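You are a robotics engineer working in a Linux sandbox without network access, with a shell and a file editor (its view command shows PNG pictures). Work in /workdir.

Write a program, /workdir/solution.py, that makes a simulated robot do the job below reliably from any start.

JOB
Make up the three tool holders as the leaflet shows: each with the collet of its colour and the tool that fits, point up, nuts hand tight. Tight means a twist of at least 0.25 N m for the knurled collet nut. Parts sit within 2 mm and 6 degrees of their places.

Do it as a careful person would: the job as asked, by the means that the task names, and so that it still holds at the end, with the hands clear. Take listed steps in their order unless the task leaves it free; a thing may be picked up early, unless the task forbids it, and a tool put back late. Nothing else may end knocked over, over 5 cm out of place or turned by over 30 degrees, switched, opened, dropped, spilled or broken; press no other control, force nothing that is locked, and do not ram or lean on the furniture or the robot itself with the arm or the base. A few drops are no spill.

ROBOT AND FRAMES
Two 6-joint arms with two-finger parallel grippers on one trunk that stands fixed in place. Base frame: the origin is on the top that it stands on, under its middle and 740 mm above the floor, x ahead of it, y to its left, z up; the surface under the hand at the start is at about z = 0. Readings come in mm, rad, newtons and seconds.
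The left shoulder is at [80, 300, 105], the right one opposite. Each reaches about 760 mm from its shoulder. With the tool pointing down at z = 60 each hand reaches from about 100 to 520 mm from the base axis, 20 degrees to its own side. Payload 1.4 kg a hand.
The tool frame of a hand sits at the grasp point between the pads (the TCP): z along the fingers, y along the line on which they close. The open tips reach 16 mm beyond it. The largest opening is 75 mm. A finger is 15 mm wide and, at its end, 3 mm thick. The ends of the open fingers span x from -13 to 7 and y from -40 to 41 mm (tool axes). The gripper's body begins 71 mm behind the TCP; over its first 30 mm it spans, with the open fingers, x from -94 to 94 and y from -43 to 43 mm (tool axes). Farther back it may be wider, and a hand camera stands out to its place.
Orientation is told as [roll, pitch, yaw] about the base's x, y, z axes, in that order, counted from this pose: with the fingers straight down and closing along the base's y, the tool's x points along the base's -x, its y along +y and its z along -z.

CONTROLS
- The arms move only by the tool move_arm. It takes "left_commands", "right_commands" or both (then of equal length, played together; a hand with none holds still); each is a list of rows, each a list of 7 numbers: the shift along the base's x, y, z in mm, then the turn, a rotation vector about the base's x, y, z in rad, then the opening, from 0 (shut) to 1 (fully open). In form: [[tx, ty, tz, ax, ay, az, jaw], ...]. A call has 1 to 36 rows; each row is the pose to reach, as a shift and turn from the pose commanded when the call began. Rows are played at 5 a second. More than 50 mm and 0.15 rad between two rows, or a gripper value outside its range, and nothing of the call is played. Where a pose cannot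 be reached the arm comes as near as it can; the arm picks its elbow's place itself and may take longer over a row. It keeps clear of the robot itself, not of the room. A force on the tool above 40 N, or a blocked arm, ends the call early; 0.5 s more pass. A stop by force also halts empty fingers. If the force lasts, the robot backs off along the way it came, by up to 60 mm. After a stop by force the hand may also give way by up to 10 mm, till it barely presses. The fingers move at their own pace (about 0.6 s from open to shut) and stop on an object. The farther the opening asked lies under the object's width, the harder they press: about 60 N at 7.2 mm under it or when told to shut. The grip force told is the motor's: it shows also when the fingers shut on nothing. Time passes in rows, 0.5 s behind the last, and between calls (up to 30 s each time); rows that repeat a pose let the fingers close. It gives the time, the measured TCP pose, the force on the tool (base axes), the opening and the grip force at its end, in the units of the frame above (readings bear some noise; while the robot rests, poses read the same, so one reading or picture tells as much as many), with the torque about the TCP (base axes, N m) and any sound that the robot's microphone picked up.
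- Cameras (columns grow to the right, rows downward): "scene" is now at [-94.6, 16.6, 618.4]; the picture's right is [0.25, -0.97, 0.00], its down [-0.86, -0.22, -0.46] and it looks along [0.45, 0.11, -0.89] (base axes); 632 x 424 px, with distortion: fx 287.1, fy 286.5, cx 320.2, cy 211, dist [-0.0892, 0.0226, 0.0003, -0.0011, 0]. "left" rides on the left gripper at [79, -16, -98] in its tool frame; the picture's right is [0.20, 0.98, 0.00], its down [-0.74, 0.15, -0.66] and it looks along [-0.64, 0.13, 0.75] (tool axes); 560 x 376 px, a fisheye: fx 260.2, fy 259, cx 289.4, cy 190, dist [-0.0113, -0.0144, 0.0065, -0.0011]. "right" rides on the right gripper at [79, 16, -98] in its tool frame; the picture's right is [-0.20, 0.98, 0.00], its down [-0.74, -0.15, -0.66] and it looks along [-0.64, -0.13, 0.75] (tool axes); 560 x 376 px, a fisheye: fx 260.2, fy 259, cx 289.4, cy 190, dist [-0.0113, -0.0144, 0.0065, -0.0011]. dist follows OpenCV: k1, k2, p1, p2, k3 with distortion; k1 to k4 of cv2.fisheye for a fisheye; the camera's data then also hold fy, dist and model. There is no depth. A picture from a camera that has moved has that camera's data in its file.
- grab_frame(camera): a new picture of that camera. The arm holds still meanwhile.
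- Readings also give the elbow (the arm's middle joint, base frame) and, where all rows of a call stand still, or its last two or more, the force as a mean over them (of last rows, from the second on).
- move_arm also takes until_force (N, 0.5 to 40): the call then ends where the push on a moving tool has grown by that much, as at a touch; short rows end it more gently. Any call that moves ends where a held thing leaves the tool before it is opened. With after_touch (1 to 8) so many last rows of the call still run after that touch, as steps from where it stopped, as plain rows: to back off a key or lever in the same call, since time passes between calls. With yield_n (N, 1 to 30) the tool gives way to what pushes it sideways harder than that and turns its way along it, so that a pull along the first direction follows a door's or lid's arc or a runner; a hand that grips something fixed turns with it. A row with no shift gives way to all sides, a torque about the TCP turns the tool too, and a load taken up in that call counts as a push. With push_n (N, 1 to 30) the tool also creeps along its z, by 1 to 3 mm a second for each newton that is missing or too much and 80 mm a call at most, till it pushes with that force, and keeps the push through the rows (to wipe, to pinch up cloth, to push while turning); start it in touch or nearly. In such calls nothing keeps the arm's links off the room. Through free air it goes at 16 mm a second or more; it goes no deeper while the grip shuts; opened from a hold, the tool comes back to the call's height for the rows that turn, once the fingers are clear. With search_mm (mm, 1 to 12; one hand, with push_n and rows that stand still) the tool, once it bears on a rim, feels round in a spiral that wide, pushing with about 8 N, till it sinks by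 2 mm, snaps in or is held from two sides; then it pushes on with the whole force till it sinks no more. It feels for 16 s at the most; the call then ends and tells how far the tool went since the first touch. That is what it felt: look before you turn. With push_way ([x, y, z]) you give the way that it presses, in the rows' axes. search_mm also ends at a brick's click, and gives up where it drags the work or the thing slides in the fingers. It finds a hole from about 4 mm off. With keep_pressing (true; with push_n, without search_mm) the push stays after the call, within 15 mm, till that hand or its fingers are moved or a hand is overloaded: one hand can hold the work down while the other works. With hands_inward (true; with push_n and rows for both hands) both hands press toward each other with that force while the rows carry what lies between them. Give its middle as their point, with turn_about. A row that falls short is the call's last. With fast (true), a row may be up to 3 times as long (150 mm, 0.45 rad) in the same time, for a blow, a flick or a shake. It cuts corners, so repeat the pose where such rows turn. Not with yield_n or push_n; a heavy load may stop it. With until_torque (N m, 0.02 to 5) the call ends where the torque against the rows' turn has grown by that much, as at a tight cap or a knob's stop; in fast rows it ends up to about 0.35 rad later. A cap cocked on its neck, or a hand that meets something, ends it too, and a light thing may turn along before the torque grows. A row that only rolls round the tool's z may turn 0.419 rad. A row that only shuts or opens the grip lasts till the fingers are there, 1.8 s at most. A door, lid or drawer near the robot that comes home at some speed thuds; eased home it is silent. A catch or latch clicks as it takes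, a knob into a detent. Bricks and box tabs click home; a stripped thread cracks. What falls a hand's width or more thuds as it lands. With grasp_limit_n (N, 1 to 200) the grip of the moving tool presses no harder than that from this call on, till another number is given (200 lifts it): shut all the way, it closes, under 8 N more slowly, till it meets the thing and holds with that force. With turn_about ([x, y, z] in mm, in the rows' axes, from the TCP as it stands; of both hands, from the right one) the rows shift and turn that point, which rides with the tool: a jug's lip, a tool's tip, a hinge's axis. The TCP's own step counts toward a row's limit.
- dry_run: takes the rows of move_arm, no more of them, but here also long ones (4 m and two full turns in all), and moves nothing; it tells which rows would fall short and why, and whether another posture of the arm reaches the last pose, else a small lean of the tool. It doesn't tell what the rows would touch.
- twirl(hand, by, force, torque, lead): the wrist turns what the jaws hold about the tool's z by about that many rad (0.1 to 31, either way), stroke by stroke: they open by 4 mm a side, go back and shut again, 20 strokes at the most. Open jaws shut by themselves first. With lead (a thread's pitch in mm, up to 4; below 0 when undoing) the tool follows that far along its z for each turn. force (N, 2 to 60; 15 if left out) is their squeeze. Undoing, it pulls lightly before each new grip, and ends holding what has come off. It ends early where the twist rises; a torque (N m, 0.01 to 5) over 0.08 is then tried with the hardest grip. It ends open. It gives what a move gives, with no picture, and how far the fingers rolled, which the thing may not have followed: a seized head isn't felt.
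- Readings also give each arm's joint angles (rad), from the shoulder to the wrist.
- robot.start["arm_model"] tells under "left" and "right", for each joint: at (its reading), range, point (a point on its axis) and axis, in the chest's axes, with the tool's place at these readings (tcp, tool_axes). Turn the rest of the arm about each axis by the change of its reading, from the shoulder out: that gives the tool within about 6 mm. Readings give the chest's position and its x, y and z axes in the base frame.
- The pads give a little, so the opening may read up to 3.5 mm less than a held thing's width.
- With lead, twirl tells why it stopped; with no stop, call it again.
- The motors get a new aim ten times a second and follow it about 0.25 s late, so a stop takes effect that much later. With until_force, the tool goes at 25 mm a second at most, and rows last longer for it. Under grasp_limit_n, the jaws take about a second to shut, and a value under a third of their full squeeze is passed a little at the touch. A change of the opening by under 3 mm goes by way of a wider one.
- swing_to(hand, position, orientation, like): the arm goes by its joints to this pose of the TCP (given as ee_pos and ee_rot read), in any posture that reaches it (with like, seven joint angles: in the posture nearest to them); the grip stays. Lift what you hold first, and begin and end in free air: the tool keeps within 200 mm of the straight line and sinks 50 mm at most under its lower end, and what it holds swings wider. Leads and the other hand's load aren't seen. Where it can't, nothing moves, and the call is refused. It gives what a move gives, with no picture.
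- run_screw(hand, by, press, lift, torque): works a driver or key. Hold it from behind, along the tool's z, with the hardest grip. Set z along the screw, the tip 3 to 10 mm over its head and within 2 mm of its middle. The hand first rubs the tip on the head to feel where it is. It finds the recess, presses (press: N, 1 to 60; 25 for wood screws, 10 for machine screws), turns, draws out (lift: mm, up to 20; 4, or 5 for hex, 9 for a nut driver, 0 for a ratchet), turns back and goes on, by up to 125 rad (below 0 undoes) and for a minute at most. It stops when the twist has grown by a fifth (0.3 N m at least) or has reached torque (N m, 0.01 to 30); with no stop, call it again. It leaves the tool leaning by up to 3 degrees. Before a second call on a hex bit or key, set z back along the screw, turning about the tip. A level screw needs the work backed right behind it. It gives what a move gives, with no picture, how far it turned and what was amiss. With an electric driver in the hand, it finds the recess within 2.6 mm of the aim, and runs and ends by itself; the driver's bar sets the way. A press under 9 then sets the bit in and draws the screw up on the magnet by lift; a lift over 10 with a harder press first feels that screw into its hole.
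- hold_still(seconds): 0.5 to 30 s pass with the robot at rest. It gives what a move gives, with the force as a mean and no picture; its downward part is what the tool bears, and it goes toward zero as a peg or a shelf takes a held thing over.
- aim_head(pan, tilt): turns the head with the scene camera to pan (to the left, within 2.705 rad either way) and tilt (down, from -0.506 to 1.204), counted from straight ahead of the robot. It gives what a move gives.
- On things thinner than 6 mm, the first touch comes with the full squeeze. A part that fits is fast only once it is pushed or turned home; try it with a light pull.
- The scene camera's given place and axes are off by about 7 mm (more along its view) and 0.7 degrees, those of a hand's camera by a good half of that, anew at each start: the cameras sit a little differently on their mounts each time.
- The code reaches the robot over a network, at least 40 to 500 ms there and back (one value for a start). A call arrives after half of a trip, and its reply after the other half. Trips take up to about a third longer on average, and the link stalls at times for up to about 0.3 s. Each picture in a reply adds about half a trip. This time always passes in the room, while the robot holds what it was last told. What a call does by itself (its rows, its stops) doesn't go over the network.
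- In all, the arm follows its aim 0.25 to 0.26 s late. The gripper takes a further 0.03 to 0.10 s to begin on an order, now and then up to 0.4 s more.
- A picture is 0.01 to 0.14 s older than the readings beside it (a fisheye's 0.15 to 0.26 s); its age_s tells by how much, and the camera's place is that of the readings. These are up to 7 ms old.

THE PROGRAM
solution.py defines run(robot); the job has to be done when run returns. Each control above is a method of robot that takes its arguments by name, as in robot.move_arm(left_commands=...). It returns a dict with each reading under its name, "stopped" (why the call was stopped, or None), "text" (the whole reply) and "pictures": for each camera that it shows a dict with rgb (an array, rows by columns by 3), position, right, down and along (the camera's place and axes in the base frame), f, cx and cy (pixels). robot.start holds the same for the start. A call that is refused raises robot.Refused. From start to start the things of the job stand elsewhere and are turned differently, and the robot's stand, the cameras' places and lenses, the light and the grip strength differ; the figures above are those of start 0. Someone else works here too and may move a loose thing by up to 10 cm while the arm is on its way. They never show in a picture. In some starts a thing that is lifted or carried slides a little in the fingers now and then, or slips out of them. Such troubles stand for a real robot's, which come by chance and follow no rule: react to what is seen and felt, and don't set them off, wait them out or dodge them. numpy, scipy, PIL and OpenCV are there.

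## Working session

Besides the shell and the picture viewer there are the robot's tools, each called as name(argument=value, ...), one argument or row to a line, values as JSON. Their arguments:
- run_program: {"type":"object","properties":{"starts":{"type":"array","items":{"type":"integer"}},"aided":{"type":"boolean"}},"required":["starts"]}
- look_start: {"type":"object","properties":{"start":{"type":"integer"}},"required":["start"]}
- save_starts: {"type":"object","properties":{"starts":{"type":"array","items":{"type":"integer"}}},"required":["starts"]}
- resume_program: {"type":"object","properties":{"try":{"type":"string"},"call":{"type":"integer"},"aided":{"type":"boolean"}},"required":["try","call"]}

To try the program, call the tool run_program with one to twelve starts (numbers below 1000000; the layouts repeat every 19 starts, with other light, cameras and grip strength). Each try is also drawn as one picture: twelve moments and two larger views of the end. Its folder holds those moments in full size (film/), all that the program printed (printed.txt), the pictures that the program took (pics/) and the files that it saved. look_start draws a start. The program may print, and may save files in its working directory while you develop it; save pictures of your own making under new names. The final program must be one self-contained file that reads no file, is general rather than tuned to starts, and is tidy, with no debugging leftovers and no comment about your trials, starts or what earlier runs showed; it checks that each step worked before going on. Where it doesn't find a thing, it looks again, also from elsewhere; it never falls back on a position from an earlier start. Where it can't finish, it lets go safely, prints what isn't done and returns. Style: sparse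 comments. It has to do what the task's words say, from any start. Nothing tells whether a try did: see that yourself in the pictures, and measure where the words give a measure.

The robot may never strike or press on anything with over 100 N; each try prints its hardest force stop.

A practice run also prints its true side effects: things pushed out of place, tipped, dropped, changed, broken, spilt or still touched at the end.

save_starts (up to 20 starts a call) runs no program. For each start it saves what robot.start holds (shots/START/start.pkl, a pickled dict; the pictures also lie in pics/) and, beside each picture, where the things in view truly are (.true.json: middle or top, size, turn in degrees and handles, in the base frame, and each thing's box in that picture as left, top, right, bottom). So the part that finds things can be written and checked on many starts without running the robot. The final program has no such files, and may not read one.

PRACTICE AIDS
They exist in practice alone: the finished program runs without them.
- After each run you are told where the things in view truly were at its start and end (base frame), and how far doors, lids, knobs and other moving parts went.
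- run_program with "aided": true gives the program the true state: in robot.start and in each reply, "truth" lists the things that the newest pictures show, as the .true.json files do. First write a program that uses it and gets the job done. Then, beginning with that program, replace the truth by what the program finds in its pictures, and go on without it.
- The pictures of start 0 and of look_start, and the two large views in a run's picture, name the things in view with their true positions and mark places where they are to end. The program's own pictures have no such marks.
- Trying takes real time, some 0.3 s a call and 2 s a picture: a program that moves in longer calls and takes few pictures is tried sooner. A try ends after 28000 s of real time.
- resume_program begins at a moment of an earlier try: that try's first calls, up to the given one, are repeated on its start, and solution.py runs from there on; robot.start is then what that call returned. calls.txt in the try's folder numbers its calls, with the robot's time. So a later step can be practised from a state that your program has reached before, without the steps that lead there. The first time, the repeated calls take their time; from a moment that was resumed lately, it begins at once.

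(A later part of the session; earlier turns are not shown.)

```bash
cd /workdir && cat -n src/i*
```

```text
     1	class Target:
     2	    """Where a part is to go: its pose there, from how far above it comes, and what it may touch."""
     3	
     4	    def __init__(self, pose, rise=40., skip=()):
     5	        self.pose, self.rise, self.skip = pose, rise, skip
     6	
     7	
     8	class Job(Rig):
     9	    NUDGES = [(sign * x, sign * y, 0) for x, y in ((0, 0), (.4, 0), (1.2, 0), (0, .8), (2.4, 0), (3.8, 0))
    10	              for sign in (1, -1)]
    11	    TWIST = .6
    12	
    13	    def __init__(self, robot):
    14	        super().__init__(robot)
    15	        self.finished, self.troubles = set(), {}
    16	
    17	    def stack(self, colour):
    18	        return [self.scene.holders[colour], *(p for p in self.scene.parts if p.holder == colour)]
    19	
    20	    def on(self, colour, kind):
    21	        return next((p for p in self.scene.parts if (p.holder, p.kind) == (colour, kind)), None)
    22	
    23	    def over(self, colour, height):
    24	        return Pose(self.scene.holders[colour].pose.p + height * UP)
    25	
    26	    def seat(self, kind, colour):
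    27	        stack = self.stack(colour)
    28	        top = max(t.pose.p[2] + t.shape.height for t in stack)
    29	        return Target(self.over(colour, SEATS[kind]), top + (26 if kind == 'tool' else 16) - SEATS[kind], stack)
    30	
    31	    def access(self, arm, part, hold, target):
    32	        """The cost and the spin of the best way down to a target with that hold."""
    33	        room = Room(self.scene, arm, part.opening(hold), [part, *target.skip])
    34	        grasps = [hand_at(target.pose, spin, hold) for spin in SPINS]
    35	        costs = [room.cost([g.moved(f * target.rise * UP) for f in (0, 1, .5)]) for g in grasps]
    36	        waist, best = target.pose(UP * min(part.shape.height - 8, 28)), (np.inf, 0.)
    37	        for cost, i in sorted(zip(costs, range(len(costs)))):
    38	            if cost < best[0]:
    39	                eyes = [grasps[i](arm.given_mount.p) + rise * UP for rise in (0, target.rise)]
    40	                best = min(best, (cost + sum(room.hidden(waist, eye, 4) for eye in eyes), SPINS[i]))
    41	        return best
    42	
    43	    def plan(self, part, start, target):
    44	        """The cost, arm, hold and spin of the best pick from which the part can go to the target."""
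    45	        best = np.inf, None, None, None
    46	        for (hold, cost), arm in product(holds(part, start, target.pose), self.arms):
    47	            if cost < best[0]:
    48	                more, spin = self.access(arm, part, hold, Target(start))
    49	                cost += more
    50	            if cost < best[0]:
    51	                cost += self.access(arm, part, hold, target)[0]
    52	            if cost < best[0]:
    53	                best = cost, arm, hold, spin
    54	        return best
    55	
    56	    def stops(self, part, places):
    57	        """Poses to set a part down in. One that is upside down is let go before it lies quite level."""
    58	        tilt = 1.8 if part.pose.z[2] < -.5 else None
    59	        lying = [part.resting(place, heading(a), tilt) for place in places for a in SPINS[::5]]
    60	        return [part.resting(place) for place in places if part.kind != 'tool'] + lying
    61	
    62	    def choose(self, part, seat):
    63	        """The best pick, and the free place on the bench to take the part to first if that is easier."""
    64	        cost, *pick = self.plan(part, part.level, seat)
    65	        stop, upright = None, part.pose.z[2] > .5 and part.kind != 'tool'
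    66	        for pose in self.stops(part, self.scene.free_places(part, (240, 0, 0))[:4]) if part.slot is None else ():
    67	            if cost > (4 if part.kind == 'tool' else 1.5) and (pose.z[2] > .5 or not upright):
    68	                first, *other = self.plan(part, part.level, Target(pose))
    69	                settled = part.resting(pose(part.waist) * (1, 1, 0), pose.z)
    70	                if first + 1 < cost and (both := first + 1 + self.plan(part, settled, seat)[0]) < cost:
    71	                    cost, pick, stop = both, other, Target(pose)
    72	        return cost, pick, stop
    73	
    74	    def fetch(self, part, seat):
    75	        for _ in range(3):
    76	            if part.kind == 'tool' and part.slot is None and part.sure < .6:
    77	                self.inspect(part.place, part.eyes)
    78	        cost, pick, stop = self.choose(part, seat)
    79	        if cost == np.inf:
    80	            if part not in self.inspect(part.place, part.eyes):
    81	                self.scene.doubt(part)
    82	            raise Trouble('it is out of reach')
    83	        LOG and print('PLAN', part.name, cost, pick[0].name, angle(pick[1].z, -UP), pick[2], part.pose.p, stop and stop.pose.p)  #D
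    84	        self.pick(part, *pick)
    85	        if stop:
    86	            self.set_down(pick[0], stop)
    87	
    88	    def set_down(self, arm, target):
    89	        part = arm.held
    90	        spin = self.access(arm, part, arm.hold, target)[1]
    91	        at = lambda rise: hand_at(target.pose.moved(rise * UP), spin, arm.hold)
    92	        self.travel(arm, arm.solve(at(40)))
    93	        self.regard(arm)
    94	        arm.settle(at(7), 1.5, 8)
    95	        arm.go(at(-4), 2, free=False)
    96	        self.release(arm)
    97	        part.pose = part.last = Pose(part.pose.p * (1, 1, 0) + target.pose.p * UP, target.pose.R)
    98	        part.sure = 0.
    99	        arm.go(at(40), 8, free=False)
   100	
   101	    def measure(self, pic, part, shift):
   102	        """Fits a part that rests somewhere near its known pose, and tells whether it shows there."""
   103	        scene, start, rise = self.scene, part.guesses[0], .5
   104	        if part in scene.in_block:
   105	            level, = scene.tool_block.guesses
   106	            block = Sighting(pic, TOOL_BLOCK, level, on_bench(3, .03, .25), scene.things(scene.tool_block))
   107	            if block.score > .4:
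   108	                scene.set_tool_block(pic, block.pose)
   109	            start, shift, rise = part.pose, .5, .05
   110	        seen = Sighting(pic, part.shape, start, part.freedoms(start, shift, rise), scene.things(part))
   111	        LOG and print('measure', part.name, seen.score, seen.pose.p - start.p, LOG.off(part, seen.pose))  #D
   112	        if seen.score > .3:
   113	            part.pose = seen.pose
   114	        return seen.score > .3 or part in scene.in_block and block.score > .4
   115	
   116	    def pick(self, part, arm, hold, spin):
   117	        scene, expected, gap = self.scene, part.pose, part.opening(hold)
   118	        at = lambda rise: hand_at(part.level.moved(rise * UP), spin, hold)
   119	        arm.shunned.append(at(0))
   120	        self.travel(arm, arm.solve(at(40)), gap)
   121	        if part not in scene.notice(self.look(arm), expected.p, 170):
   122	            scene.doubt(part)
   123	            raise Trouble('it is not where it was')
   124	        arm.shunned.pop()
   125	        shifted = norm(part.pose.p - expected.p) > 18 or angle(part.pose.z, expected.z) > .3
   126	        if shifted or Room(scene, arm, gap, [part]).cost([at(1), at(20)]) == np.inf:
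   127	            raise Trouble('it stands elsewhere')
   128	        try:
   129	            arm.settle(at(35), 1.5)
   130	            arm.settle(at(4), 1.5, 8)
   131	            if not self.measure(self.look(arm), part, 3):
   132	                raise Trouble('it is not where it was')
   133	            if part.place[2] < 9:  # so thin that the fingertips have to bear on the bench
   134	                arm.settle(at(2), .7)
   135	                arm.go(at(-2), 2, free=False)
   136	            else:
   137	                arm.settle(at(0), .7)
   138	            part.traces.clear()
   139	            arm.grip(0)
   140	            if not arm.spans(part, hold):
   141	                raise Trouble('the fingers did not close on it')
   142	            self.measure(self.look(arm), part, 1.5)
   143	        except Trouble:
   144	            arm.shunned.append(at(0))
   145	            arm.grip(gap)
   146	            arm.go(arm.tool.moved(max(at(40).p[2] - arm.tool.p[2], 2) * UP), free=False)
   147	            raise
   148	        arm.held, arm.hold, part.slot = part, arm.tool.inv() @ part.pose @ Pose(R=rot(spin * UP)), None
   149	        arm.go(arm.tool.moved(44 * UP), 5, free=False)
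   150	        self.regard(arm)
   151	
   152	    def regard(self, arm):
   153	        """Looks where the hand is and how the part sits in it. A tool's slide shows too faintly; it is felt."""
   154	        part, pic = arm.held, self.look(arm)
   155	        pose, pad, side, none = arm.load, arm.tool(6 * UP), arm.tool.R[:, 1], np.zeros(3)
   156	        ray = unit(pose.p - pic.pose.p)
   157	        across = np.c_[np.r_[.4 * side, none], np.r_[.4 * np.cross(ray, side), none], np.r_[none, .01 * ray]]
   158	        fitted = lambda guess: Sighting(pic, part.shape, guess, across, self.scene.things(part), pad)
   159	        if part.kind == 'tool':
   160	            pic.free &= self.scene.clear_of(pic, [t for colour in COLOURS for t in self.stack(colour)])
   161	        best = fitted(pose)
   162	        while part.kind != 'tool':
   163	            guesses = [best.pose.moved(-by * best.pose.z) for by in range(-4, 21, 2)]
   164	            guesses += [best.pose.moved(turn=by * side, about=best.pose(UP * part.waist))
   165	                        for by in np.arange(-.8, .81, .1) if best.score < .4]
   166	            other = max(map(fitted, guesses), key=lambda seen: seen.score)
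   167	            if other.score < best.score + .08:
   168	                break
   169	            best = other
   170	        LOG and print('regard', best.score, (pose.inv() @ best.pose).p, 'SLID' * bool(norm(pose.p - best.pose.p) > 1.8), LOG.off(part, best.pose))  #D
   171	        part.pose, arm.hold = best.pose, arm.tool.inv() @ best.pose
   172	
   173	    def touch(self, arm, height):
   174	        """The held part bears on a face at that height: it has slid, or its distance from the camera was misjudged."""
   175	        load, eye = arm.load, (arm.tool @ arm.mount()).p
   176	        end = eye + (load.p - eye) * (height - eye[2]) / (load.p[2] - eye[2])
   177	        if arm.held.kind == 'tool' and load.p[2] > height + 2 or angle(eye - load.p, UP) > 1.2:
   178	            end = load((height - load.p[2]) * UP)
   179	        gripped = load(load.local(arm.tool(6 * UP)) * UP)
   180	        LOG and print('touch', end - load.p, 'SLID' * bool(load.p[2] > height + 2))  #D
   181	        arm.hold = arm.tool.inv() @ load.moved(end - load.p, swing(load.z, gripped - end))
   182	
   183	    def put(self, arm, colour):
   184	        part, target = arm.held, self.seat(arm.held.kind, colour)
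   185	        try:
   186	            self.insert(arm, colour, target)
   187	            self.release(arm)
   188	        except Trouble:
   189	            if part.pose or norm((part.last.p - target.pose.p)[:2]) > 40:
   190	                raise
   191	            arm.grip(part.width + 13)  # it may have dropped into place
   192	        part.pose, part.holder = target.pose, colour
   193	        arm.go(self.above(arm, arm.tool), 8, free=False)
   194	
   195	    def insert(self, arm, colour, target):
   196	        """Lowers the held part into its seat; where it catches on the rim, tries again a little to the side."""
   197	        part = arm.held
   198	        mouth, high = MOUTHS[part.kind], SEATS[part.kind] + target.rise
   199	        within, entered, floor = dict(collet=(.8, 91, 81), tool=(.45, 101, 79), nut=(.6, 97, 90))[part.kind]
   200	        cost, spin = self.access(arm, part, arm.hold, target)
   201	        if cost == np.inf:
   202	            self.put_away(arm)
   203	            raise Trouble('the holder is out of reach with this hold')
   204	        at = lambda height: hand_at(self.over(colour, height), spin, arm.hold)
   205	        self.travel(arm, arm.solve(at(high)))
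   206	        self.regard(arm)
   207	        arm.settle(at(high), 1.5)
   208	        hover = mouth + (21 if part.kind == 'tool' else 3)
   209	        try:
   210	            for attempt, nudge in enumerate(self.NUDGES):
   211	                aim = lambda height: at(height).moved(rot(spin * UP) @ nudge)
   212	                astray = lambda: norm((arm.load.p - (aim(0) @ arm.hold).p)[:2])
   213	                for _ in range(3):
   214	                    arm.settle(aim(hover), within, 6)
   215	                    self.regard(arm)
   216	                    if astray() < 1.6 * within:
   217	                        break
   218	                LOG and print('hover', nudge, arm.load.p - self.over(colour, 0).p, arm.force)  #D
   219	                if part.kind != 'collet':
   220	                    arm.lower(aim, hover, floor, 8)
   221	                elif arm.lower(aim, hover, entered, 3, 4 + attempt / 2):  # pressed on the rim, it would swing
   222	                    arm.lower(aim, entered, floor, 8)
   223	                if arm.load.p[2] < entered and astray() < 7:
   224	                    break
   225	                if part.kind != 'nut' and arm.load.p[2] > mouth - 6 and astray() < 4:
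   226	                    self.touch(arm, mouth - .3)
   227	                hover = mouth + 3
   228	                arm.go(arm.tool.moved(UP * max(hover + 1 - arm.load.p[2], 2)), 4, free=False)
   229	            else:
   230	                raise DeadEnd('it does not go in')
   231	        except Trouble:
   232	            if arm.held:
   233	                arm.go(arm.tool.moved(UP * max(high - arm.load.p[2], 2)), 6, free=False)
   234	            raise
   235	
   236	    def put_away(self, arm):
   237	        """Sets down what the hand holds: on a free place nearby or, failing that, on whatever is below."""
   238	        if arm.held:
   239	            places = self.scene.free_places(arm.held, arm.tool.p * (1, 1, 0))
   240	            targets = [Target(pose) for pose in self.stops(arm.held, places)]
   241	            costs = [self.access(arm, arm.held, arm.hold, target)[0] - 2 * target.pose.z[2] for target in targets]
   242	            if min(costs) < np.inf:
   243	                with suppress(Trouble):
   244	                    self.set_down(arm, targets[np.argmin(costs)])
   245	        if part := arm.held:
   246	            hand, start = arm.tool, arm.load.p[2]
   247	            arm.lower(lambda height: hand.moved((height - start) * UP), start, 0, 6)
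   248	            self.release(arm)
   249	            part.lose()
   250	            arm.go(hand, 8, free=False)
   251	
   252	    def release(self, arm):
   253	        part, arm.held = arm.held, None
   254	        arm.play([arm.q])
   255	        arm.grip(part.span(arm.hold) + 13)
   256	
   257	    def above(self, arm, pose):
   258	        """A pose up and back from a grasp, as far as the arm allows."""
   259	        ways = [pose.moved(rise * UP - back * pose.z) for rise, back in ((20, 25), (0, 40), (26, 0), (0, 25), (0, 10))]
   260	        return next((way for way in ways if arm.slack(arm.solve(way)) > .025), ways[-1])
   261	
   262	    def shows(self, pic, part):
   263	        """How far above its supposed place a part on a holder shows; None if it is not there."""
   264	        others = self.scene.things(part)
   265	        seen = Sighting(pic, part.shape, part.pose, on_bench(.3, rise=3), others)
   266	        if part.kind == 'tool':
   267	            ring = Edges.circle(self.over(part.holder, MOUTHS['tool']).p, 8.5, 1).X
   268	            behind = part.shape.hides(part.pose, pic.pose.p, ring, -1.5)
   269	            tint = sample(pic.tints[part.holder], pic.project(ring))
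   270	            there = seen.score > .45 or tint[behind].sum() < .4 * tint[~behind].mean() * behind.sum()
   271	            LOG and print('ring', tint[behind].mean(), tint[~behind].mean())  #D
   272	        else:
   273	            there = seen.score > .35 and paint(pic, part, seen.pose, pic.free > 0)[0] > .3
   274	        LOG and print('check', part.name, seen.score, paint(pic, part, seen.pose, pic.free > 0)[0], seen.pose.p - part.pose.p, LOG.off(part, seen.pose))  #D
   275	        return seen.pose.p[2] - part.pose.p[2] if there and pic.anchored else None
   276	
   277	    def check(self, part):
   278	        """Makes sure that a part sits where it should, looking from other sides in case of doubt."""
   279	        arm = min(self.arms, key=lambda arm: norm(arm.tool.p - part.place))
   280	        eyes, heights = [(arm.tool @ arm.mount()).p], []
   281	        for _ in range(3):
   282	            pic = self.view_anew(arm, part.place, eyes) if heights else self.look(arm)
   283	            heights.append(self.shows(pic, part))
   284	            if heights[-1] is not None and abs(heights[-1]) < 2:
   285	                return
   286	        if heights.count(None) > 1:
   287	            part.lose()
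   288	            raise Trouble('it is not on the holder')
   289	        raise DeadEnd('it does not sit at its height')
   290	
   291	    def strokes(self, nut):
   292	        """The arm, hold and first and last spin of the longest easy stroke round a nut."""
   293	        best = 0, None
   294	        for tilt, arm in product(TILTS, self.arms):
   295	            hold, room = hold_of(nut, tilt), Room(self.scene, arm, nut.width + 14, self.stack(nut.holder))
   296	            grasps = [hand_at(self.over(nut.holder, NUT_HOME - 3), spin, hold) for spin in SPINS]
   297	            easy = np.array([room.cost([g, g.moved(35 * UP)]) < 1.6 for g in grasps] * 2)
   298	            for i in np.flatnonzero(easy[1:len(SPINS) + 1] & ~easy[:len(SPINS)]):
   299	                span = min(np.argmin(easy[i + 1:]) - 1, 20) * (SPINS[1] - SPINS[0])
   300	                merit = min(span, 2.6) * (1 - .5 * abs(tilt)) * (1 - norm(nut.pose.p - arm.base) / 3000)
   301	                middle, half = SPINS[(i + 1) % len(SPINS)] + span / 2, min(span, 2.8) / 2
   302	                if merit > best[0]:
   303	                    best = merit, (arm, hold, middle + half, middle - half)
   304	        if best[1] is None:
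   305	            raise Trouble('there is no room to turn it')
   306	        return best[1]
   307	
   308	    def tighten(self, nut):
   309	        colour, gap = nut.holder, nut.width + 14
   310	        arm, hold, first, last = self.strokes(nut)
   311	        LOG and print('strokes', arm.name, angle(hold.z, -UP), first, last)  #D
   312	        middle = (first + last) / 2
   313	        at = lambda spin, sunk=0: hand_at(nut.pose.moved(-sunk * UP), spin, hold)
   314	        spin = lambda: middle + rotvec(arm.tool.R @ at(middle).R.T)[2]
   315	        twist = lambda: (arm.torque + np.cross(arm.tool.p - nut.pose.p, arm.force) / 1000)[2]
   316	
   317	        def arc(end, step=.11, sunk=0):
   318	            return [arm.solve(at(s, sunk)) for s in np.linspace(spin(), end, int(abs(end - spin()) / step) + 2)]
   319	
   320	        def turn():
   321	            """Runs the nut down briskly while there is thread left, and feels its way near the end."""
   322	            before, left = spin(), (SEATS['nut'] - NUT_HOME) / THREAD_LEAD - .8 - nut.turned
   323	            by, step, sunk, torque = (left, .11, 3, .6) if left > .3 else (.3, .04, 1, .3)
   324	            if arm.follow(arc(max(last, before - by), step, sunk), free=False, until_torque=torque) or twist() > .25:
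   325	                for goal in spin() - .03 * np.arange(1, 8):
   326	                    LOG and print('  twist', twist(), goal, spin(), arm.force)  #D
   327	                    if twist() >= self.TWIST:
   328	                        break
   329	                    arm.play(arc(goal, sunk=1)[1:])
   330	            nut.turned += before - spin()
   331	            nut.pose = self.over(colour, max(NUT_HOME, SEATS['nut'] - nut.turned * THREAD_LEAD))
   332	            LOG and print('  stroke', nut.turned, twist(), arm.force, (arm.tool @ hold).p - self.over(colour, 0).p)  #D
   333	
   334	        arm.shunned.append(at(middle))
   335	        self.travel(arm, arm.solve(self.above(arm, at(middle))), gap)
   336	        arm.shunned.pop()
   337	        self.look(arm)
   338	        arm.settle(self.above(arm, at(middle)), 2)
   339	        arm.settle(at(middle), 1.5, 8)
   340	        try:
   341	            for _ in range(120):
   342	                if not arm.spans(nut, hold) or spin() < last + .1:
   343	                    arm.play([arm.q] * 2, gap)
   344	                    arm.follow(arc(first))
   345	                    arm.settle(at(first), 1.3)
   346	                    arm.grip(0)
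   347	                    if not arm.spans(nut, hold):
   348	                        raise Trouble('the fingers did not close on it')
   349	                turn()
   350	                if twist() >= self.TWIST:
   351	                    break
   352	            else:
   353	                raise Trouble('it turns without getting tight')
   354	            LOG and print('TIGHT', nut.turned, twist())  #D
   355	        finally:
   356	            arm.play([arm.q] * 2, gap)
   357	            arm.follow(arc(middle))
   358	            arm.go(self.above(arm, arm.tool), 8, free=False)
   359	        nut.pose = self.over(colour, NUT_HOME)
   360	
   361	    def share(self, parts, colour):
   362	        """Which of several like parts a holder gets, so that all have short ways to go."""
   363	        parts = [p for p in parts if p.pose]
   364	        colours = [colour] + [c for c in COLOURS if c != colour and not self.on(c, parts[0].kind)][:len(parts) - 1]
   365	        ways = [[norm(p.pose.p - self.over(c, 0).p) ** 2 for p in parts] for c in colours]
   366	        return parts[linear_sum_assignment(ways)[1][0]]
   367	
   368	    def fit(self, kind, colour):
   369	        """One attempt at getting a part of that kind onto a holder."""
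   370	        scene = self.scene
   371	        if not any(arm.held for arm in self.arms) and not self.on(colour, kind):
   372	            parts = scene.loose(dict(collet=[scene.collets[colour]], tool=[scene.tools[colour]], nut=scene.nuts)[kind])
   373	            self.glance()
   374	            if not any(part.pose for part in parts):
   375	                self.search(parts[0])
   376	            self.fetch(self.share(parts, colour), self.seat(kind, colour))
   377	        for arm in self.arms:
   378	            if arm.held:
   379	                self.put(arm, colour)
   380	        if part := self.on(colour, kind):
   381	            self.check(part)
   382	            if kind == 'nut':
   383	                self.tighten(part)
   384	                self.check(part)
   385	            self.finished.add((kind, colour))
   386	
   387	    def step(self, kind, colour):
   388	        """Tries a step until it is done or has failed too often."""
   389	        for _ in range(10):
   390	            try:
   391	                self.fit(kind, colour)
   392	            except Trouble as trouble:
   393	                LOG and print('TROUBLE', kind, colour, trouble)  #D
   394	                self.troubles[colour] = trouble
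   395	                if isinstance(trouble, DeadEnd):
   396	                    break
   397	            if (kind, colour) in self.finished:
   398	                break
   399	        for arm in self.arms:
   400	            self.put_away(arm)
   401	
   402	    def lacking(self, colour):
   403	        return next((kind for kind in SEATS if (kind, colour) not in self.finished), None)
   404	
   405	    def work(self):
   406	        """Goes through the leaflet's steps; what is left over is tried again after its step, and at the end."""
   407	        for kind, colour in product([kind for kind in SEATS for _ in range(2)] + [*SEATS], COLOURS):
   408	            if self.lacking(colour) == kind:
   409	                self.scene.ghosts.clear()
   410	                self.step(kind, colour)
   411	
   412	
   413	def run(robot):
   414	    job = Job(robot)
   415	    try:
   416	        job.survey()
   417	        job.work()
   418	    except Trouble as trouble:
   419	        print(f'Stopped early: {trouble}.')
   420	    for arm, action in product(job.arms, (job.put_away, job.park)):
   421	        with suppress(Trouble):
   422	            action(arm)
   423	    for colour in filter(job.lacking, COLOURS):
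   424	        print(f'Not done: the {colour} holder, from its {job.lacking(colour)} on '
   425	              f'({job.troubles.get(colour, "not begun")}).')
```

```bash
cd /workdir && cat dev/logger.py dev/p dev/t_plan.py dev/t_reach.py dev/sub.py; ls runs; ls runs/026*
```

```text
import pickle as _pk, traceback as _tb, time as _tm, builtins as _bi, io as _io, base64 as _b64
_out=[]
def print(*a): _out.append('[%d] '%(len(LOG.log)-1)+' '.join(('%.2f'%v if isinstance(v,(float,np.floating)) else str(v)) for v in a))
def _named():
    N={k:v for k,v in globals().items() if isinstance(v,(Lathe,Prism)) or (isinstance(v,type) and v.__module__==Pose.__module__)}
    N.update({'C'+k:v for k,v in COLLETS.items()});N.update({'T'+k:v for k,v in TOOLS.items()});N['robot']=globals().get('LOG');return N
def _dumps(o):
    I={id(v):k for k,v in _named().items()};b=_io.BytesIO()
    class P(_pk.Pickler):
        def persistent_id(s,o):return 'EMPTY' if isinstance(o,list) and o and isinstance(o[0],tuple) and isinstance(o[0][0],Picture) else I.get(id(o))
    P(b).dump(o);return b.getvalue()
def _loads(b):
    N=_named()
    class U(_pk.Unpickler):
        def persistent_load(s,k):return [] if k=='EMPTY' else N[k]
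    return U(_io.BytesIO(b)).load()
class _Log:
    def __init__(s,r): s._r=r;s.start=r.start;s.Refused=r.Refused;s.log=[('start',None,r.start)];s.truth=r.start.get('truth');s.T={};s.job=None;s.f=open('log.pkl','wb');s.g=open('extra.pkl','wb');_pk.dump(s.log[0],s.f);s.n=0
    def __getattr__(s,n):
        f=getattr(s._r,n)
        def g(**k):
            if s.job is not None:_pk.dump((len(s.log)-1,_dumps(s.job)),s.g);s.g.flush()
            s.flush()
            t=_tm.time()
            try:o=f(**k)
            except s.Refused as e:
                s.log.append((n,k,{'text':'REFUSED '+str(e)}));_pk.dump(s.log[-1],s.f);print('REFUSED',e);raise
            s.log[-1]=None;s.log.append((n,k,o));_pk.dump(s.log[-1],s.f);s.f.flush();s.T.setdefault(n,[]).append(_tm.time()-t)
            if n=='grab_frame' and o.get('truth'):s.truth=o['truth']
            if n!='grab_frame' and s.note():print('  >',s.note())
            return o
        return g
    def flush(s):
        with open('log.txt','a') as f:f.write(''.join(l+'\n' for l in _out[s.n:]))
        s.n=len(_out)
    def note(s):
        return ' | '.join(l for l in s.log[-1][2]['text'].split('\n') if l.strip() and not l.startswith(('left_','right_','chest','head','t:')) and 'joints allow' not in l)
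    def true(s,name,near=None):
        if isinstance(name,Part):
            near=name.place if name.pose is not None else np.zeros(3)
            name='nut' if name.kind=='nut' else name.colour+'-r' if name.kind=='collet' else dict(red='thin',yellow='drill',blue='thick')[name.colour]
        c=[t for t in s.truth or () if name in t['name']]
        if not c:return None
        t=min(c,key=lambda t:norm(np.array(t['centre'])-near));return [int(v) for v in t['centre']],t['tilt'],t['yaw'],t['foot_top_z']
_run=run
_init=Job.__init__
def _init2(s,r):_init(s,r);LOG.job=s
Job.__init__=_init2
def run(robot):
    global LOG
    LOG=r=_Log(robot);np.set_printoptions(suppress=True,linewidth=170,precision=2);t=_tm.time()
    try:
        if '_STATE' in globals():
            job=_loads(_b64.b64decode(_STATE));r.job=job
            for a in job.arms:a.note(robot.start)
            resumed(job)
        else:_run(r)
    except Exception:print(_tb.format_exc());_bi.print('CRASH')
    finally:
        _bi.print('\n'.join(l for l in _out if any(w in l for w in ('Not done','Stopped early')))[:400])
        print('wall',_tm.time()-t,'rss',__import__('resource').getrusage(0).ru_maxrss//1000,'cpu',_tm.process_time(),{k:(len(v),round(sum(v))) for k,v in r.T.items()})
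        r.flush()
def _off(s,part,pose):
    t=s.true(part)
    if t is None or s.job is None:return ''
    if not hasattr(s.job,'F'):
        m=[t for t in s.start.get('truth') or () if 'magn' in t['name']]
        if not m:return ''
        s.job.F=np.array(m[0]['centre'])*(1,1,0)-(360,460,0)
    e=s.job.scene.fixture.local(pose(UP*part.shape.height/2))+s.job.F-t[0]
    return 'err %s true %s tilt %s'%(e.round(1),t[0],t[1])
_Log.off=_off
def resumed(job):
    job.work()
    for arm in job.arms:job.park(arm)
_reg=Scene.register
def _reg2(s,pic,doubt):
    g=pic.pose;c=_reg(s,pic,doubt);d=g.to(pic.pose);print('look' if pic.fisheye else 'glance',pic.fit.score,int(pic.fit.count),d[0].round(1),np.degrees(d[1]).round(1));return c
Scene.register=_reg2
#!/bin/bash
awk -F'[][]' -v a=$2 -v b=$3 '$2>=a && $2<=b' /workdir/runs/$1/log.txt | grep -v -E "${4:-zzzz}" | sed 's/ for the / /;s/ holder / /' | cut -c1-170
exec(open('/workdir/dev/common.py').read())
import time
class Fake:
    def __init__(s,st):s.start=st
def setup(s):
    d=pickle.load(open(f'shots/{s}/start.pkl','rb'));T=json.load(open(f'shots/{s}/pics/000_scene.true.json'))['things']
    J=Job(Fake(d));S=J.scene;g=lambda n:[t for t in T if n in t['name']]
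    P=lambda t,a=0:Pose(np.array(t['centre'])*(1,1,0),rot(UP*np.radians(t['yaw']+90)*a))
    S.fixture=Pose(P(g('magn')[0]).p-(360,460,0));poses=holder_poses(S.fixture)
    S.holders={c:Thing(c,HOLDER,p) for c,p in zip(COLOURS,poses)};S.fixed+=[Thing('plate',PLATE,S.fixture)]+[Thing('lug',LUG,p@Pose((34,0,0))) for p in poses]
    S.leaflet.pose=P(g('leaflet')[0],1)@Pose((-96,0,0));S.tool_block.pose=P(g('tool block')[0],1);S.collet_block.pose=P(g('collet block')[0],1)
    for c,n in zip(COLOURS,('thin','drill','thick')):S.collets[c].pose=P(g(c+'-r')[0]);S.tools[c].pose=P(g(n)[0]).moved(4*UP) if g(n) else None
    for t in S.tools.values():
        if t.pose is None:t.pose=Pose([p for p in S.tool_block.pose(TOOL_SLOTS) if all(u.pose is None or norm(u.pose.p-p)>9 for u in S.tools.values())][0])
    for n,t in zip(S.nuts,g('nut')):n.pose=P(t)
    for t in S.tools.values():t.slot=0
    for a in J.arms:a.given_mount=Pose((79,-16*np.sign(a.base[1]),-98))
    return J
if __name__=='__main__':
  for s in map(int,sys.argv[1:]) if sys.argv[1:] else range(19):
    t0=time.time();J=setup(s);S=J.scene;o=[]
    def drive(arm,q,gap=None):
        path=Room(S,arm,max(gap or 0,arm.gap)).route(arm.q,q,25 if arm.views else 45);n=len(arm.paced(path,35));arm.q=q;arm.aim=arm.pose(q);arm.gap=gap or arm.gap
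        if n>42:o.append(f'<long {n}>')
    J.drive=drive
    def at(arm,pose):arm.q=arm.solve(pose);arm.aim=arm.pose(arm.q)
    try:
        for arm in J.arms:
            def look(arm):
                arm.views+=1
                if len(sys.argv)==2:print(arm.q)
                class P:anchored=False
                return P
            J.look=look;J.calibrate(arm)
            arm.rest=stance(arm,1.5*np.sign(arm.base[1]),370,230,.55);J.park(arm)
        for kind,c in product(SEATS,COLOURS):
            parts=S.loose(dict(collet=[S.collets[c]],tool=[S.tools[c]],nut=S.nuts)[kind])
            part=J.share(parts,c)
            def pick(part,arm,hold,spin):
                g=hand_at(part.pose.moved(40*UP),spin,hold);J.travel(arm,arm.solve(g),part.width+18)
                o.append(f'{arm.name[0]}{np.arctan2(-hold.z[0],-hold.z[2]):.2f}:{J.access(arm,part,hold,Target(part.pose))[0]:.1f}'.replace('0.','.'));arm.held,arm.hold,arm.gap=part,hold,part.width
            def down(arm,t):
                co,sp=J.access(arm,arm.held,arm.hold,t);J.travel(arm,arm.solve(hand_at(t.pose.moved(t.rise*UP),sp,arm.hold)));arm.held.pose=t.pose;arm.held=None
                if not t.skip:o.append('>%d,%d>'%tuple(t.pose.p[:2]))
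                if co>.5:o.append('(%.1f)'%co)
            J.pick,J.set_down=pick,down
            for k in range(3):
                if not any(a.held for a in J.arms):J.fetch(part,J.seat(kind,c))
            down([a for a in J.arms if a.held][0],J.seat(kind,c))
            part.pose,part.holder=J.over(c,SEATS[kind]),c
            if kind=='nut':a,h,f,l=J.strokes(part);o.append(f'[{a.name[0]}{angle(h.z,-UP):.2f} {f-l:.1f}]'.replace('0.','.'))
    except Trouble as e:o.append('TROUBLE '+str(e))
    print(s,*o,round(time.time()-t0))
__name__='x';exec(open('/workdir/dev/t_plan.py').read())
E=pickle.load(open('/tmp/errs.pkl','rb'))
for s in map(int,sys.argv[2:]):
    rows=[]
    for shift,errs in E[::int(sys.argv[1])]:
        J=setup(s);S=J.scene;o=[]
        for t in S.things():
            if t.name not in('post','arm','arm plate'):t.pose=t.pose.moved(shift)
        for a,e in zip(J.arms,errs):a.error=e;a.rest=stance(a,1.5*a.side,370,230,.55);a.views=4
        for kind,c in product(SEATS,COLOURS):
            part=J.share(S.loose(dict(collet=[S.collets[c]],tool=[S.tools[c]],nut=S.nuts)[kind]),c)
            if kind=='tool':part.slot=0
            co=J.plan(part,part.level,J.seat(kind,c))[0]
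            o.append(co if co<99 else J.choose(part,J.seat(kind,c))[0])
            part.pose,part.holder=J.over(c,SEATS[kind]),c
        rows.append(o)
    print(s,np.max(rows,0).round(1),np.isinf(rows).any(1).sum(),flush=True)
import sys
def sub(f,a,b):
    f='/workdir/src/'+f if '/' not in f else f
    s=open(f).read()
    assert s.count(a)==1,(f,s.count(a),a[:70])
    open(f,'w').write(s.replace(a,b))
def cut(f,a,z,b):
    "replace from the start of a up to (not including) z; z=None: to the end"
    f='/workdir/src/'+f if '/' not in f else f
    s=open(f).read()
    assert s.count(a)==1,(f,s.count(a),a[:70])
    i=s.index(a);j=len(s) if z is None else s.index(z,i+1)
    open(f,'w').write(s[:i]+b+s[j:])
002_start1
003_start1
004_start1
004_start8
005_start8
006_start8
007_start8
008_start8
009_start8
010_start8
011_start0
011_start13
011_start8
011_start9
012_start13
013_start9
014_start0
015_start0
016_start6
016_start9
017_start10
017_start12
017_start15
017_start19
017_start2
017_start20
017_start25
017_start28
017_start3
017_start4
017_start5
017_start7
018_start11
018_start14
018_start16
018_start17
018_start18
018_start20
018_start23
018_start28
018_start34
018_start44
018_start5
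018_start8
019_start28
019_start33
020_start20
020_start30
020_start35
020_start36
020_start37
020_start42
020_start47
020_start5
020_start52
020_start53
020_start63
020_start8
021_start0
021_start1
021_start10
021_start12
021_start16
021_start2
021_start3
021_start4
021_start6
021_start7
022_start0
022_start1
022_start10
022_start12
022_start15
022_start16
022_start2
022_start3
022_start4
022_start6
022_start63
022_start7
023_start6
024_start101
024_start103
024_start108
024_start110
024_start111
024_start112
024_start115
024_start116
024_start117
024_start118
024_start120
024_start123
025_start130
025_start131
025_start132
025_start133
025_start134
025_start135
025_start136
025_start137
026_start138
026_start139
026_start140
026_start141
026_start142
026_start143
026_start144
026_start145
026_start146
026_start147
026_start148
026_start149
runs/026_start138:
calls.txt
extra.pkl
film
film.png
log.pkl
log.txt
pics
printed.txt
solution.py

runs/026_start139:
pics
printed.txt
solution.py

runs/026_start140:
calls.txt
extra.pkl
film
film.png
log.pkl
log.txt
pics
printed.txt
solution.py

runs/026_start141:
calls.txt
film
film.png
pics
printed.txt
solution.py

runs/026_start142:
pics
printed.txt
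solution.py

runs/026_start143:
pics
printed.txt
solution.py

runs/026_start144:
calls.txt
extra.pkl
film
film.png
log.pkl
log.txt
pics
printed.txt
solution.py

runs/026_start145:
pics
printed.txt
solution.py

runs/026_start146:
calls.txt
film
film.png
pics
printed.txt
solution.py

runs/026_start147:
calls.txt
film
film.png
pics
printed.txt
solution.py

runs/026_start148:
calls.txt
film
film.png
pics
printed.txt
solution.py

runs/026_start149:
calls.txt
extra.pkl
film
film.png
log.pkl
log.txt
pics
printed.txt
solution.py
```

```bash
cd /workdir && df -h /workdir /tmp | head; du -sh runs; free -m; cat runs/026_start139/printed.txt | head -5; grep -h SLID runs/02[0-6]*/log.txt | cut -c1-150 | head -30; ls runs/024_start101; dev/p 024_start101 0 400 'look|glance' | sed -n '/PLAN tool/,$p' | head -90
```

```text
Filesystem      Size  Used Avail Use% Mounted on
/dev/vda        252G   20G   63G  24% /
/dev/vda        252G   20G   63G  24% /
17G	runs
               total        used        free      shared  buff/cache   available
Mem:            3984         341         785          13        3099        3643
Swap:              0           0           0
[90] regard 0.68 [-0.16 -0.07 -2.36] SLID 
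[91] regard 0.68 [-0.12  0.29 -2.26] SLID 
[101] regard 0.63 [-0.03 -0.11 -2.05] SLID 
[223] regard 0.45 [-2.83 -0.83 -0.71] SLID err [-0.2  1.4 -1.3] true [302, -194, 125] tilt 2
[210] regard 0.62 [ 2.69  0.16 -1.04] SLID err [-0.4  0.6 -0.5] true [305, -195, 127] tilt 7
[56] regard 0.57 [ 2.96 -0.03 -0.27] SLID err [-0.9 -3.   1.7] true [395, 126, 43] tilt 75
[130] touch [ 1.11 -0.88 -5.85] SLID
[136] regard 0.74 [-0.39  0.53  4.05] SLID err [ 0.3 -1.3 -1.4] true [310, -99, 125] tilt 4
[331] regard 0.30 [-0.22 -1.83  0.11] SLID err [-1.9  2.  -0.7] true [123, -107, 47] tilt 90
[431] regard 0.58 [-1.72 -0.06  2.31] SLID err [0.9 1.  3.1] true [366, -79, 50] tilt 1
[36] regard 0.60 [ 0.13 -0.   -3.86] SLID 
[197] touch [  0.05  -0.12 -14.14] SLID
[41] regard 0.60 [ 0.53 -0.1  -3.52] SLID err [-0.8 -0.5 -0.1] true [312, 0, 116] tilt 1
[39] regard 0.32 [ -0.14  -0.14 -20.12] SLID err [ 4.6  6.7 -2.1] true [386, 26, 40] tilt 0
[58] regard 0.42 [-15.86   0.89   4.81] SLID err [ 3.5  2.9 -8.8] true [253, -57, 132] tilt 24
[71] regard 0.54 [-0.04  1.26 -2.53] SLID err [-0.4 -1.5  2.1] true [305, -49, 122] tilt 6
[79] regard 0.57 [ 0.05  0.2  -3.81] SLID err [-1.2 -1.9 -0.9] true [310, -49, 116] tilt 8
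[209] regard 0.70 [ 0.08 -0.12  1.99] SLID err [ 0.3 -0.5  3. ] true [167, 134, 52] tilt 0
calls.txt
extra.pkl
film
film.png
log.pkl
log.txt
pics
printed.txt
solution.py
[128] PLAN tool red 0.26 right 0.35 -1.05 [ 246.44 -617.68    4.03] None
[134] measure tool red 0.67 [ 0.49  0.25 -0.  ] 
[137] measure tool red 0.00 [0. 0. 0.] 
[139] regard 0.73 [ 0.02  0.86 -0.02]  
[141] regard 0.94 [-0.05  0.04 -0.06]  
[146] regard 0.86 [-0.01  0.02 -0.01]  
[146] hover (0, 0, 0) [  0.12   0.11 126.44] [-0.8 -1.5 -3.5]
[147]   sank [  0.32  -0.08 120.06] [-0.1  0.1  0.6]
[148]   sank [  0.54  -0.37 111.4 ] [2.3 2.5 2.9]
[149]   sank [  0.21   0.16 103.31] [1.2 0.5 1. ]
[150]   sank [ 0.26 -0.09 95.93] [-0.6  1.2  0.8]
[151]   sank [ 0.8  -0.45 87.05] [1.5 1.2 2.1]
[152]   sank [ 0.4  -0.1  79.96] [2.  1.6 1.8]
[156] ring 0.00 0.92
[156] check tool red 0.53 0.51 [-0.05  0.12  0.95] 
[157] PLAN tool yellow 0.08 right 0.35 -0.84 [ 233.63 -508.69    4.  ] None
[162] measure tool yellow 0.70 [-0.04  0.04 -0.  ] 
[166] measure tool yellow 0.86 [-0.1  -0.04  0.  ] 
[168] regard 0.92 [ 0.13 -0.01  0.11]  
[170] regard 0.95 [ 0.09 -0.22  0.1 ]  
[179] regard 0.94 [ 0.01 -0.03  0.02]  
[184] regard 0.95 [ 0.   -0.03  0.01]  
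[184] hover (0, 0, 0) [  0.29  -0.15 127.49] [ 0.6 -0.4 -0.6]
[185]   sank [ -0.74  -0.32 118.92] [0.3 0.7 1. ]
[186]   sank [ -0.82  -0.01 109.76] [0.8 0.  1.1]
[187]   sank [  0.08  -0.01 102.59] [0.6 0.9 0.7]
[188]   sank [-0.16  0.31 95.43] [0.6 0.4 1.1]
[189]   sank [-0.3  -0.4  87.14] [0.4 1.  0.7]
[190]   sank [-0.27  0.26 78.97] [ 3.  -0.7  1.8]
[194] ring 0.00 0.92
[194] check tool yellow 0.71 0.55 [-0.01  0.02 -0.29] 
[195] PLAN tool blue 0.10 right 0.35 -1.05 [ 239.53 -562.54    3.99] None
[200] measure tool blue 0.41 [ 0.39  0.31 -0.  ] 
[203] measure tool blue 0.49 [-0.27 -0.15  0.  ] 
[205] regard 0.44 [0.04 0.13 0.02]  
[207] regard 0.50 [0.06 0.42 0.03]  
[216] regard 0.57 [0.   0.11 0.  ]  
[216] hover (0, 0, 0) [  0.21  -0.03 128.02] [-0.3 -0.5 -3.3]
[217]   sank [ -0.28   0.17 120.11] [ 0.8 -0.1  1.1]
[218]   sank [ -0.89  -0.28 111.74] [0.6 0.3 0.3]
[219]   sank [ -1.33  -0.05 109.8 ] [ 0.3 -0.1  6.1]
[219] touch [-0.73  0.3   0.9 ] 
[226] regard 0.53 [-0.07  0.03 -0.06]  
[226] hover (0, 0, 0) [  0.02   0.39 114.15] [ 1.1  1.  -0.3]
[227]   sank [  0.9    0.33 107.09] [2.1 1.1 2.1]
[228]   sank [ 1.7   0.2  97.86] [ 1.9 -0.7  0. ]
[229]   sank [ 1.1   0.1  89.18] [ 0.2 -0.1  0. ]
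[230]   sank [ 1.17 -0.02 80.71] [ 1.4 -0.4  1.6]
[234] ring 0.41 0.98
[234] check tool blue 0.34 0.39 [-0.01  0.01  0.16] 
[236] ring 0.00 0.88
[236] check tool blue 0.30 0.80 [-0.01  0.01 -0.46] 
[237] PLAN nut 0.35 right 0.20 0.21 [367.83 -75.22  -0.04] None
[242] measure nut 0.68 [ 0.06 -0.73 -0.36] 
[245] measure nut 0.69 [-0.16  0.24 -0.23] 
[247] regard 0.68 [-0.01 -0.06 -0.01]  
[249] regard 0.74 [0.01 0.05 0.01]  
[254] regard 0.77 [ 0.04 -0.05  0.04]  
[254] hover (0, 0, 0) [  0.36   0.38 102.49] [-1.6 -0.8 -3.6]
[255]   sank [-1.17  0.4  97.69] [ 1.3  0.  -0.4]
[256]   sank [-1.6  -0.33 95.39] [1.6 2.1 3.5]
[260] check nut 0.66 0.77 [-0.08  0.   -0.02] 
[260] strokes right 0.00 2.03 -0.77
[270]   stroke 2.79 0.06 [0.3 2.  2.3] [-0.14  0.67 94.81]
[275]   stroke 5.58 0.05 [ 1.3 -0.1  3.7] [-0.04  0.78 92.7 ]
[281]   stroke 8.38 0.05 [2.8 2.1 3.3] [-0.01  0.68 92.99]
[287]   stroke 11.17 0.08 [0.5 1.9 1.2] [ 0.13  0.34 91.81]
[292]   stroke 13.97 0.06 [3.9 2.3 4.5] [-0.21  0.71 91.56]
[297]   stroke 16.76 0.09 [-2.2 -0.6  0.3] [-0.62  0.9  90.44]
[302]   stroke 19.56 0.07 [-1.   0.2  1.8] [-0.45  1.08 90.44]
[307]   stroke 22.36 0.03 [0.3 1.7 3.9] [ 0.13  0.34 91.38]
[312]   stroke 24.32 0.07 [ 1.  -1.8  0.1] [-0.87  0.23 88.48]
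[313]   stroke 24.61 0.07 [1.7 0.9 1.3] [-0.46  0.44 88.68]
[314]   stroke 24.90 0.07 [2.1 0.2 1.3] [-0.4   1.09 88.62]
[315]   stroke 25.15 0.07 [0.4 1.5 1.3] [-0.49  0.89 88.61]
[320]   stroke 25.40 0.25 [-0.2  0.3  1.4] [ 0.24 -0.85 87.98]
[321]   twist 0.78 1.54 1.57 [-3.2 -1.1  0.2]
[321]   stroke 25.61 0.78 [-3.2 -1.1  0.2] [-0.09 -1.   87.83]
[321] TIGHT 25.61 0.78
[325] check nut 0.58 0.69 [ 0.11  0.01 -0.12] 
[326] PLAN nut 3.81 left 0.80 -1.88 [ 160.24 -253.11   -0.11] None
[333] measure nut 0.49 [ 0.09  0.59 -1.27] 
[341] measure nut 0.45 [-0.24  1.9  -1.26] 
[343] regard 0.45 [0.01 0.08 0.07]  
[345] regard 0.41 [-0.02 -0.19 -0.06]  
[354] regard 0.39 [0.02 0.37 0.11]  
[363] regard 0.41 [-0.01  0.21 -0.03]  
[363] hover (0, 0, 0) [  0.46   0.24 102.62] [ 0.9 -3.8 -0.3]
[364]   sank [  0.41  -1.37 100.32] [ 1.3 -2.6  0.2]
[365]   sank [ 0.51 -1.89 99.46] [ 0.1 -1.   3.3]
```

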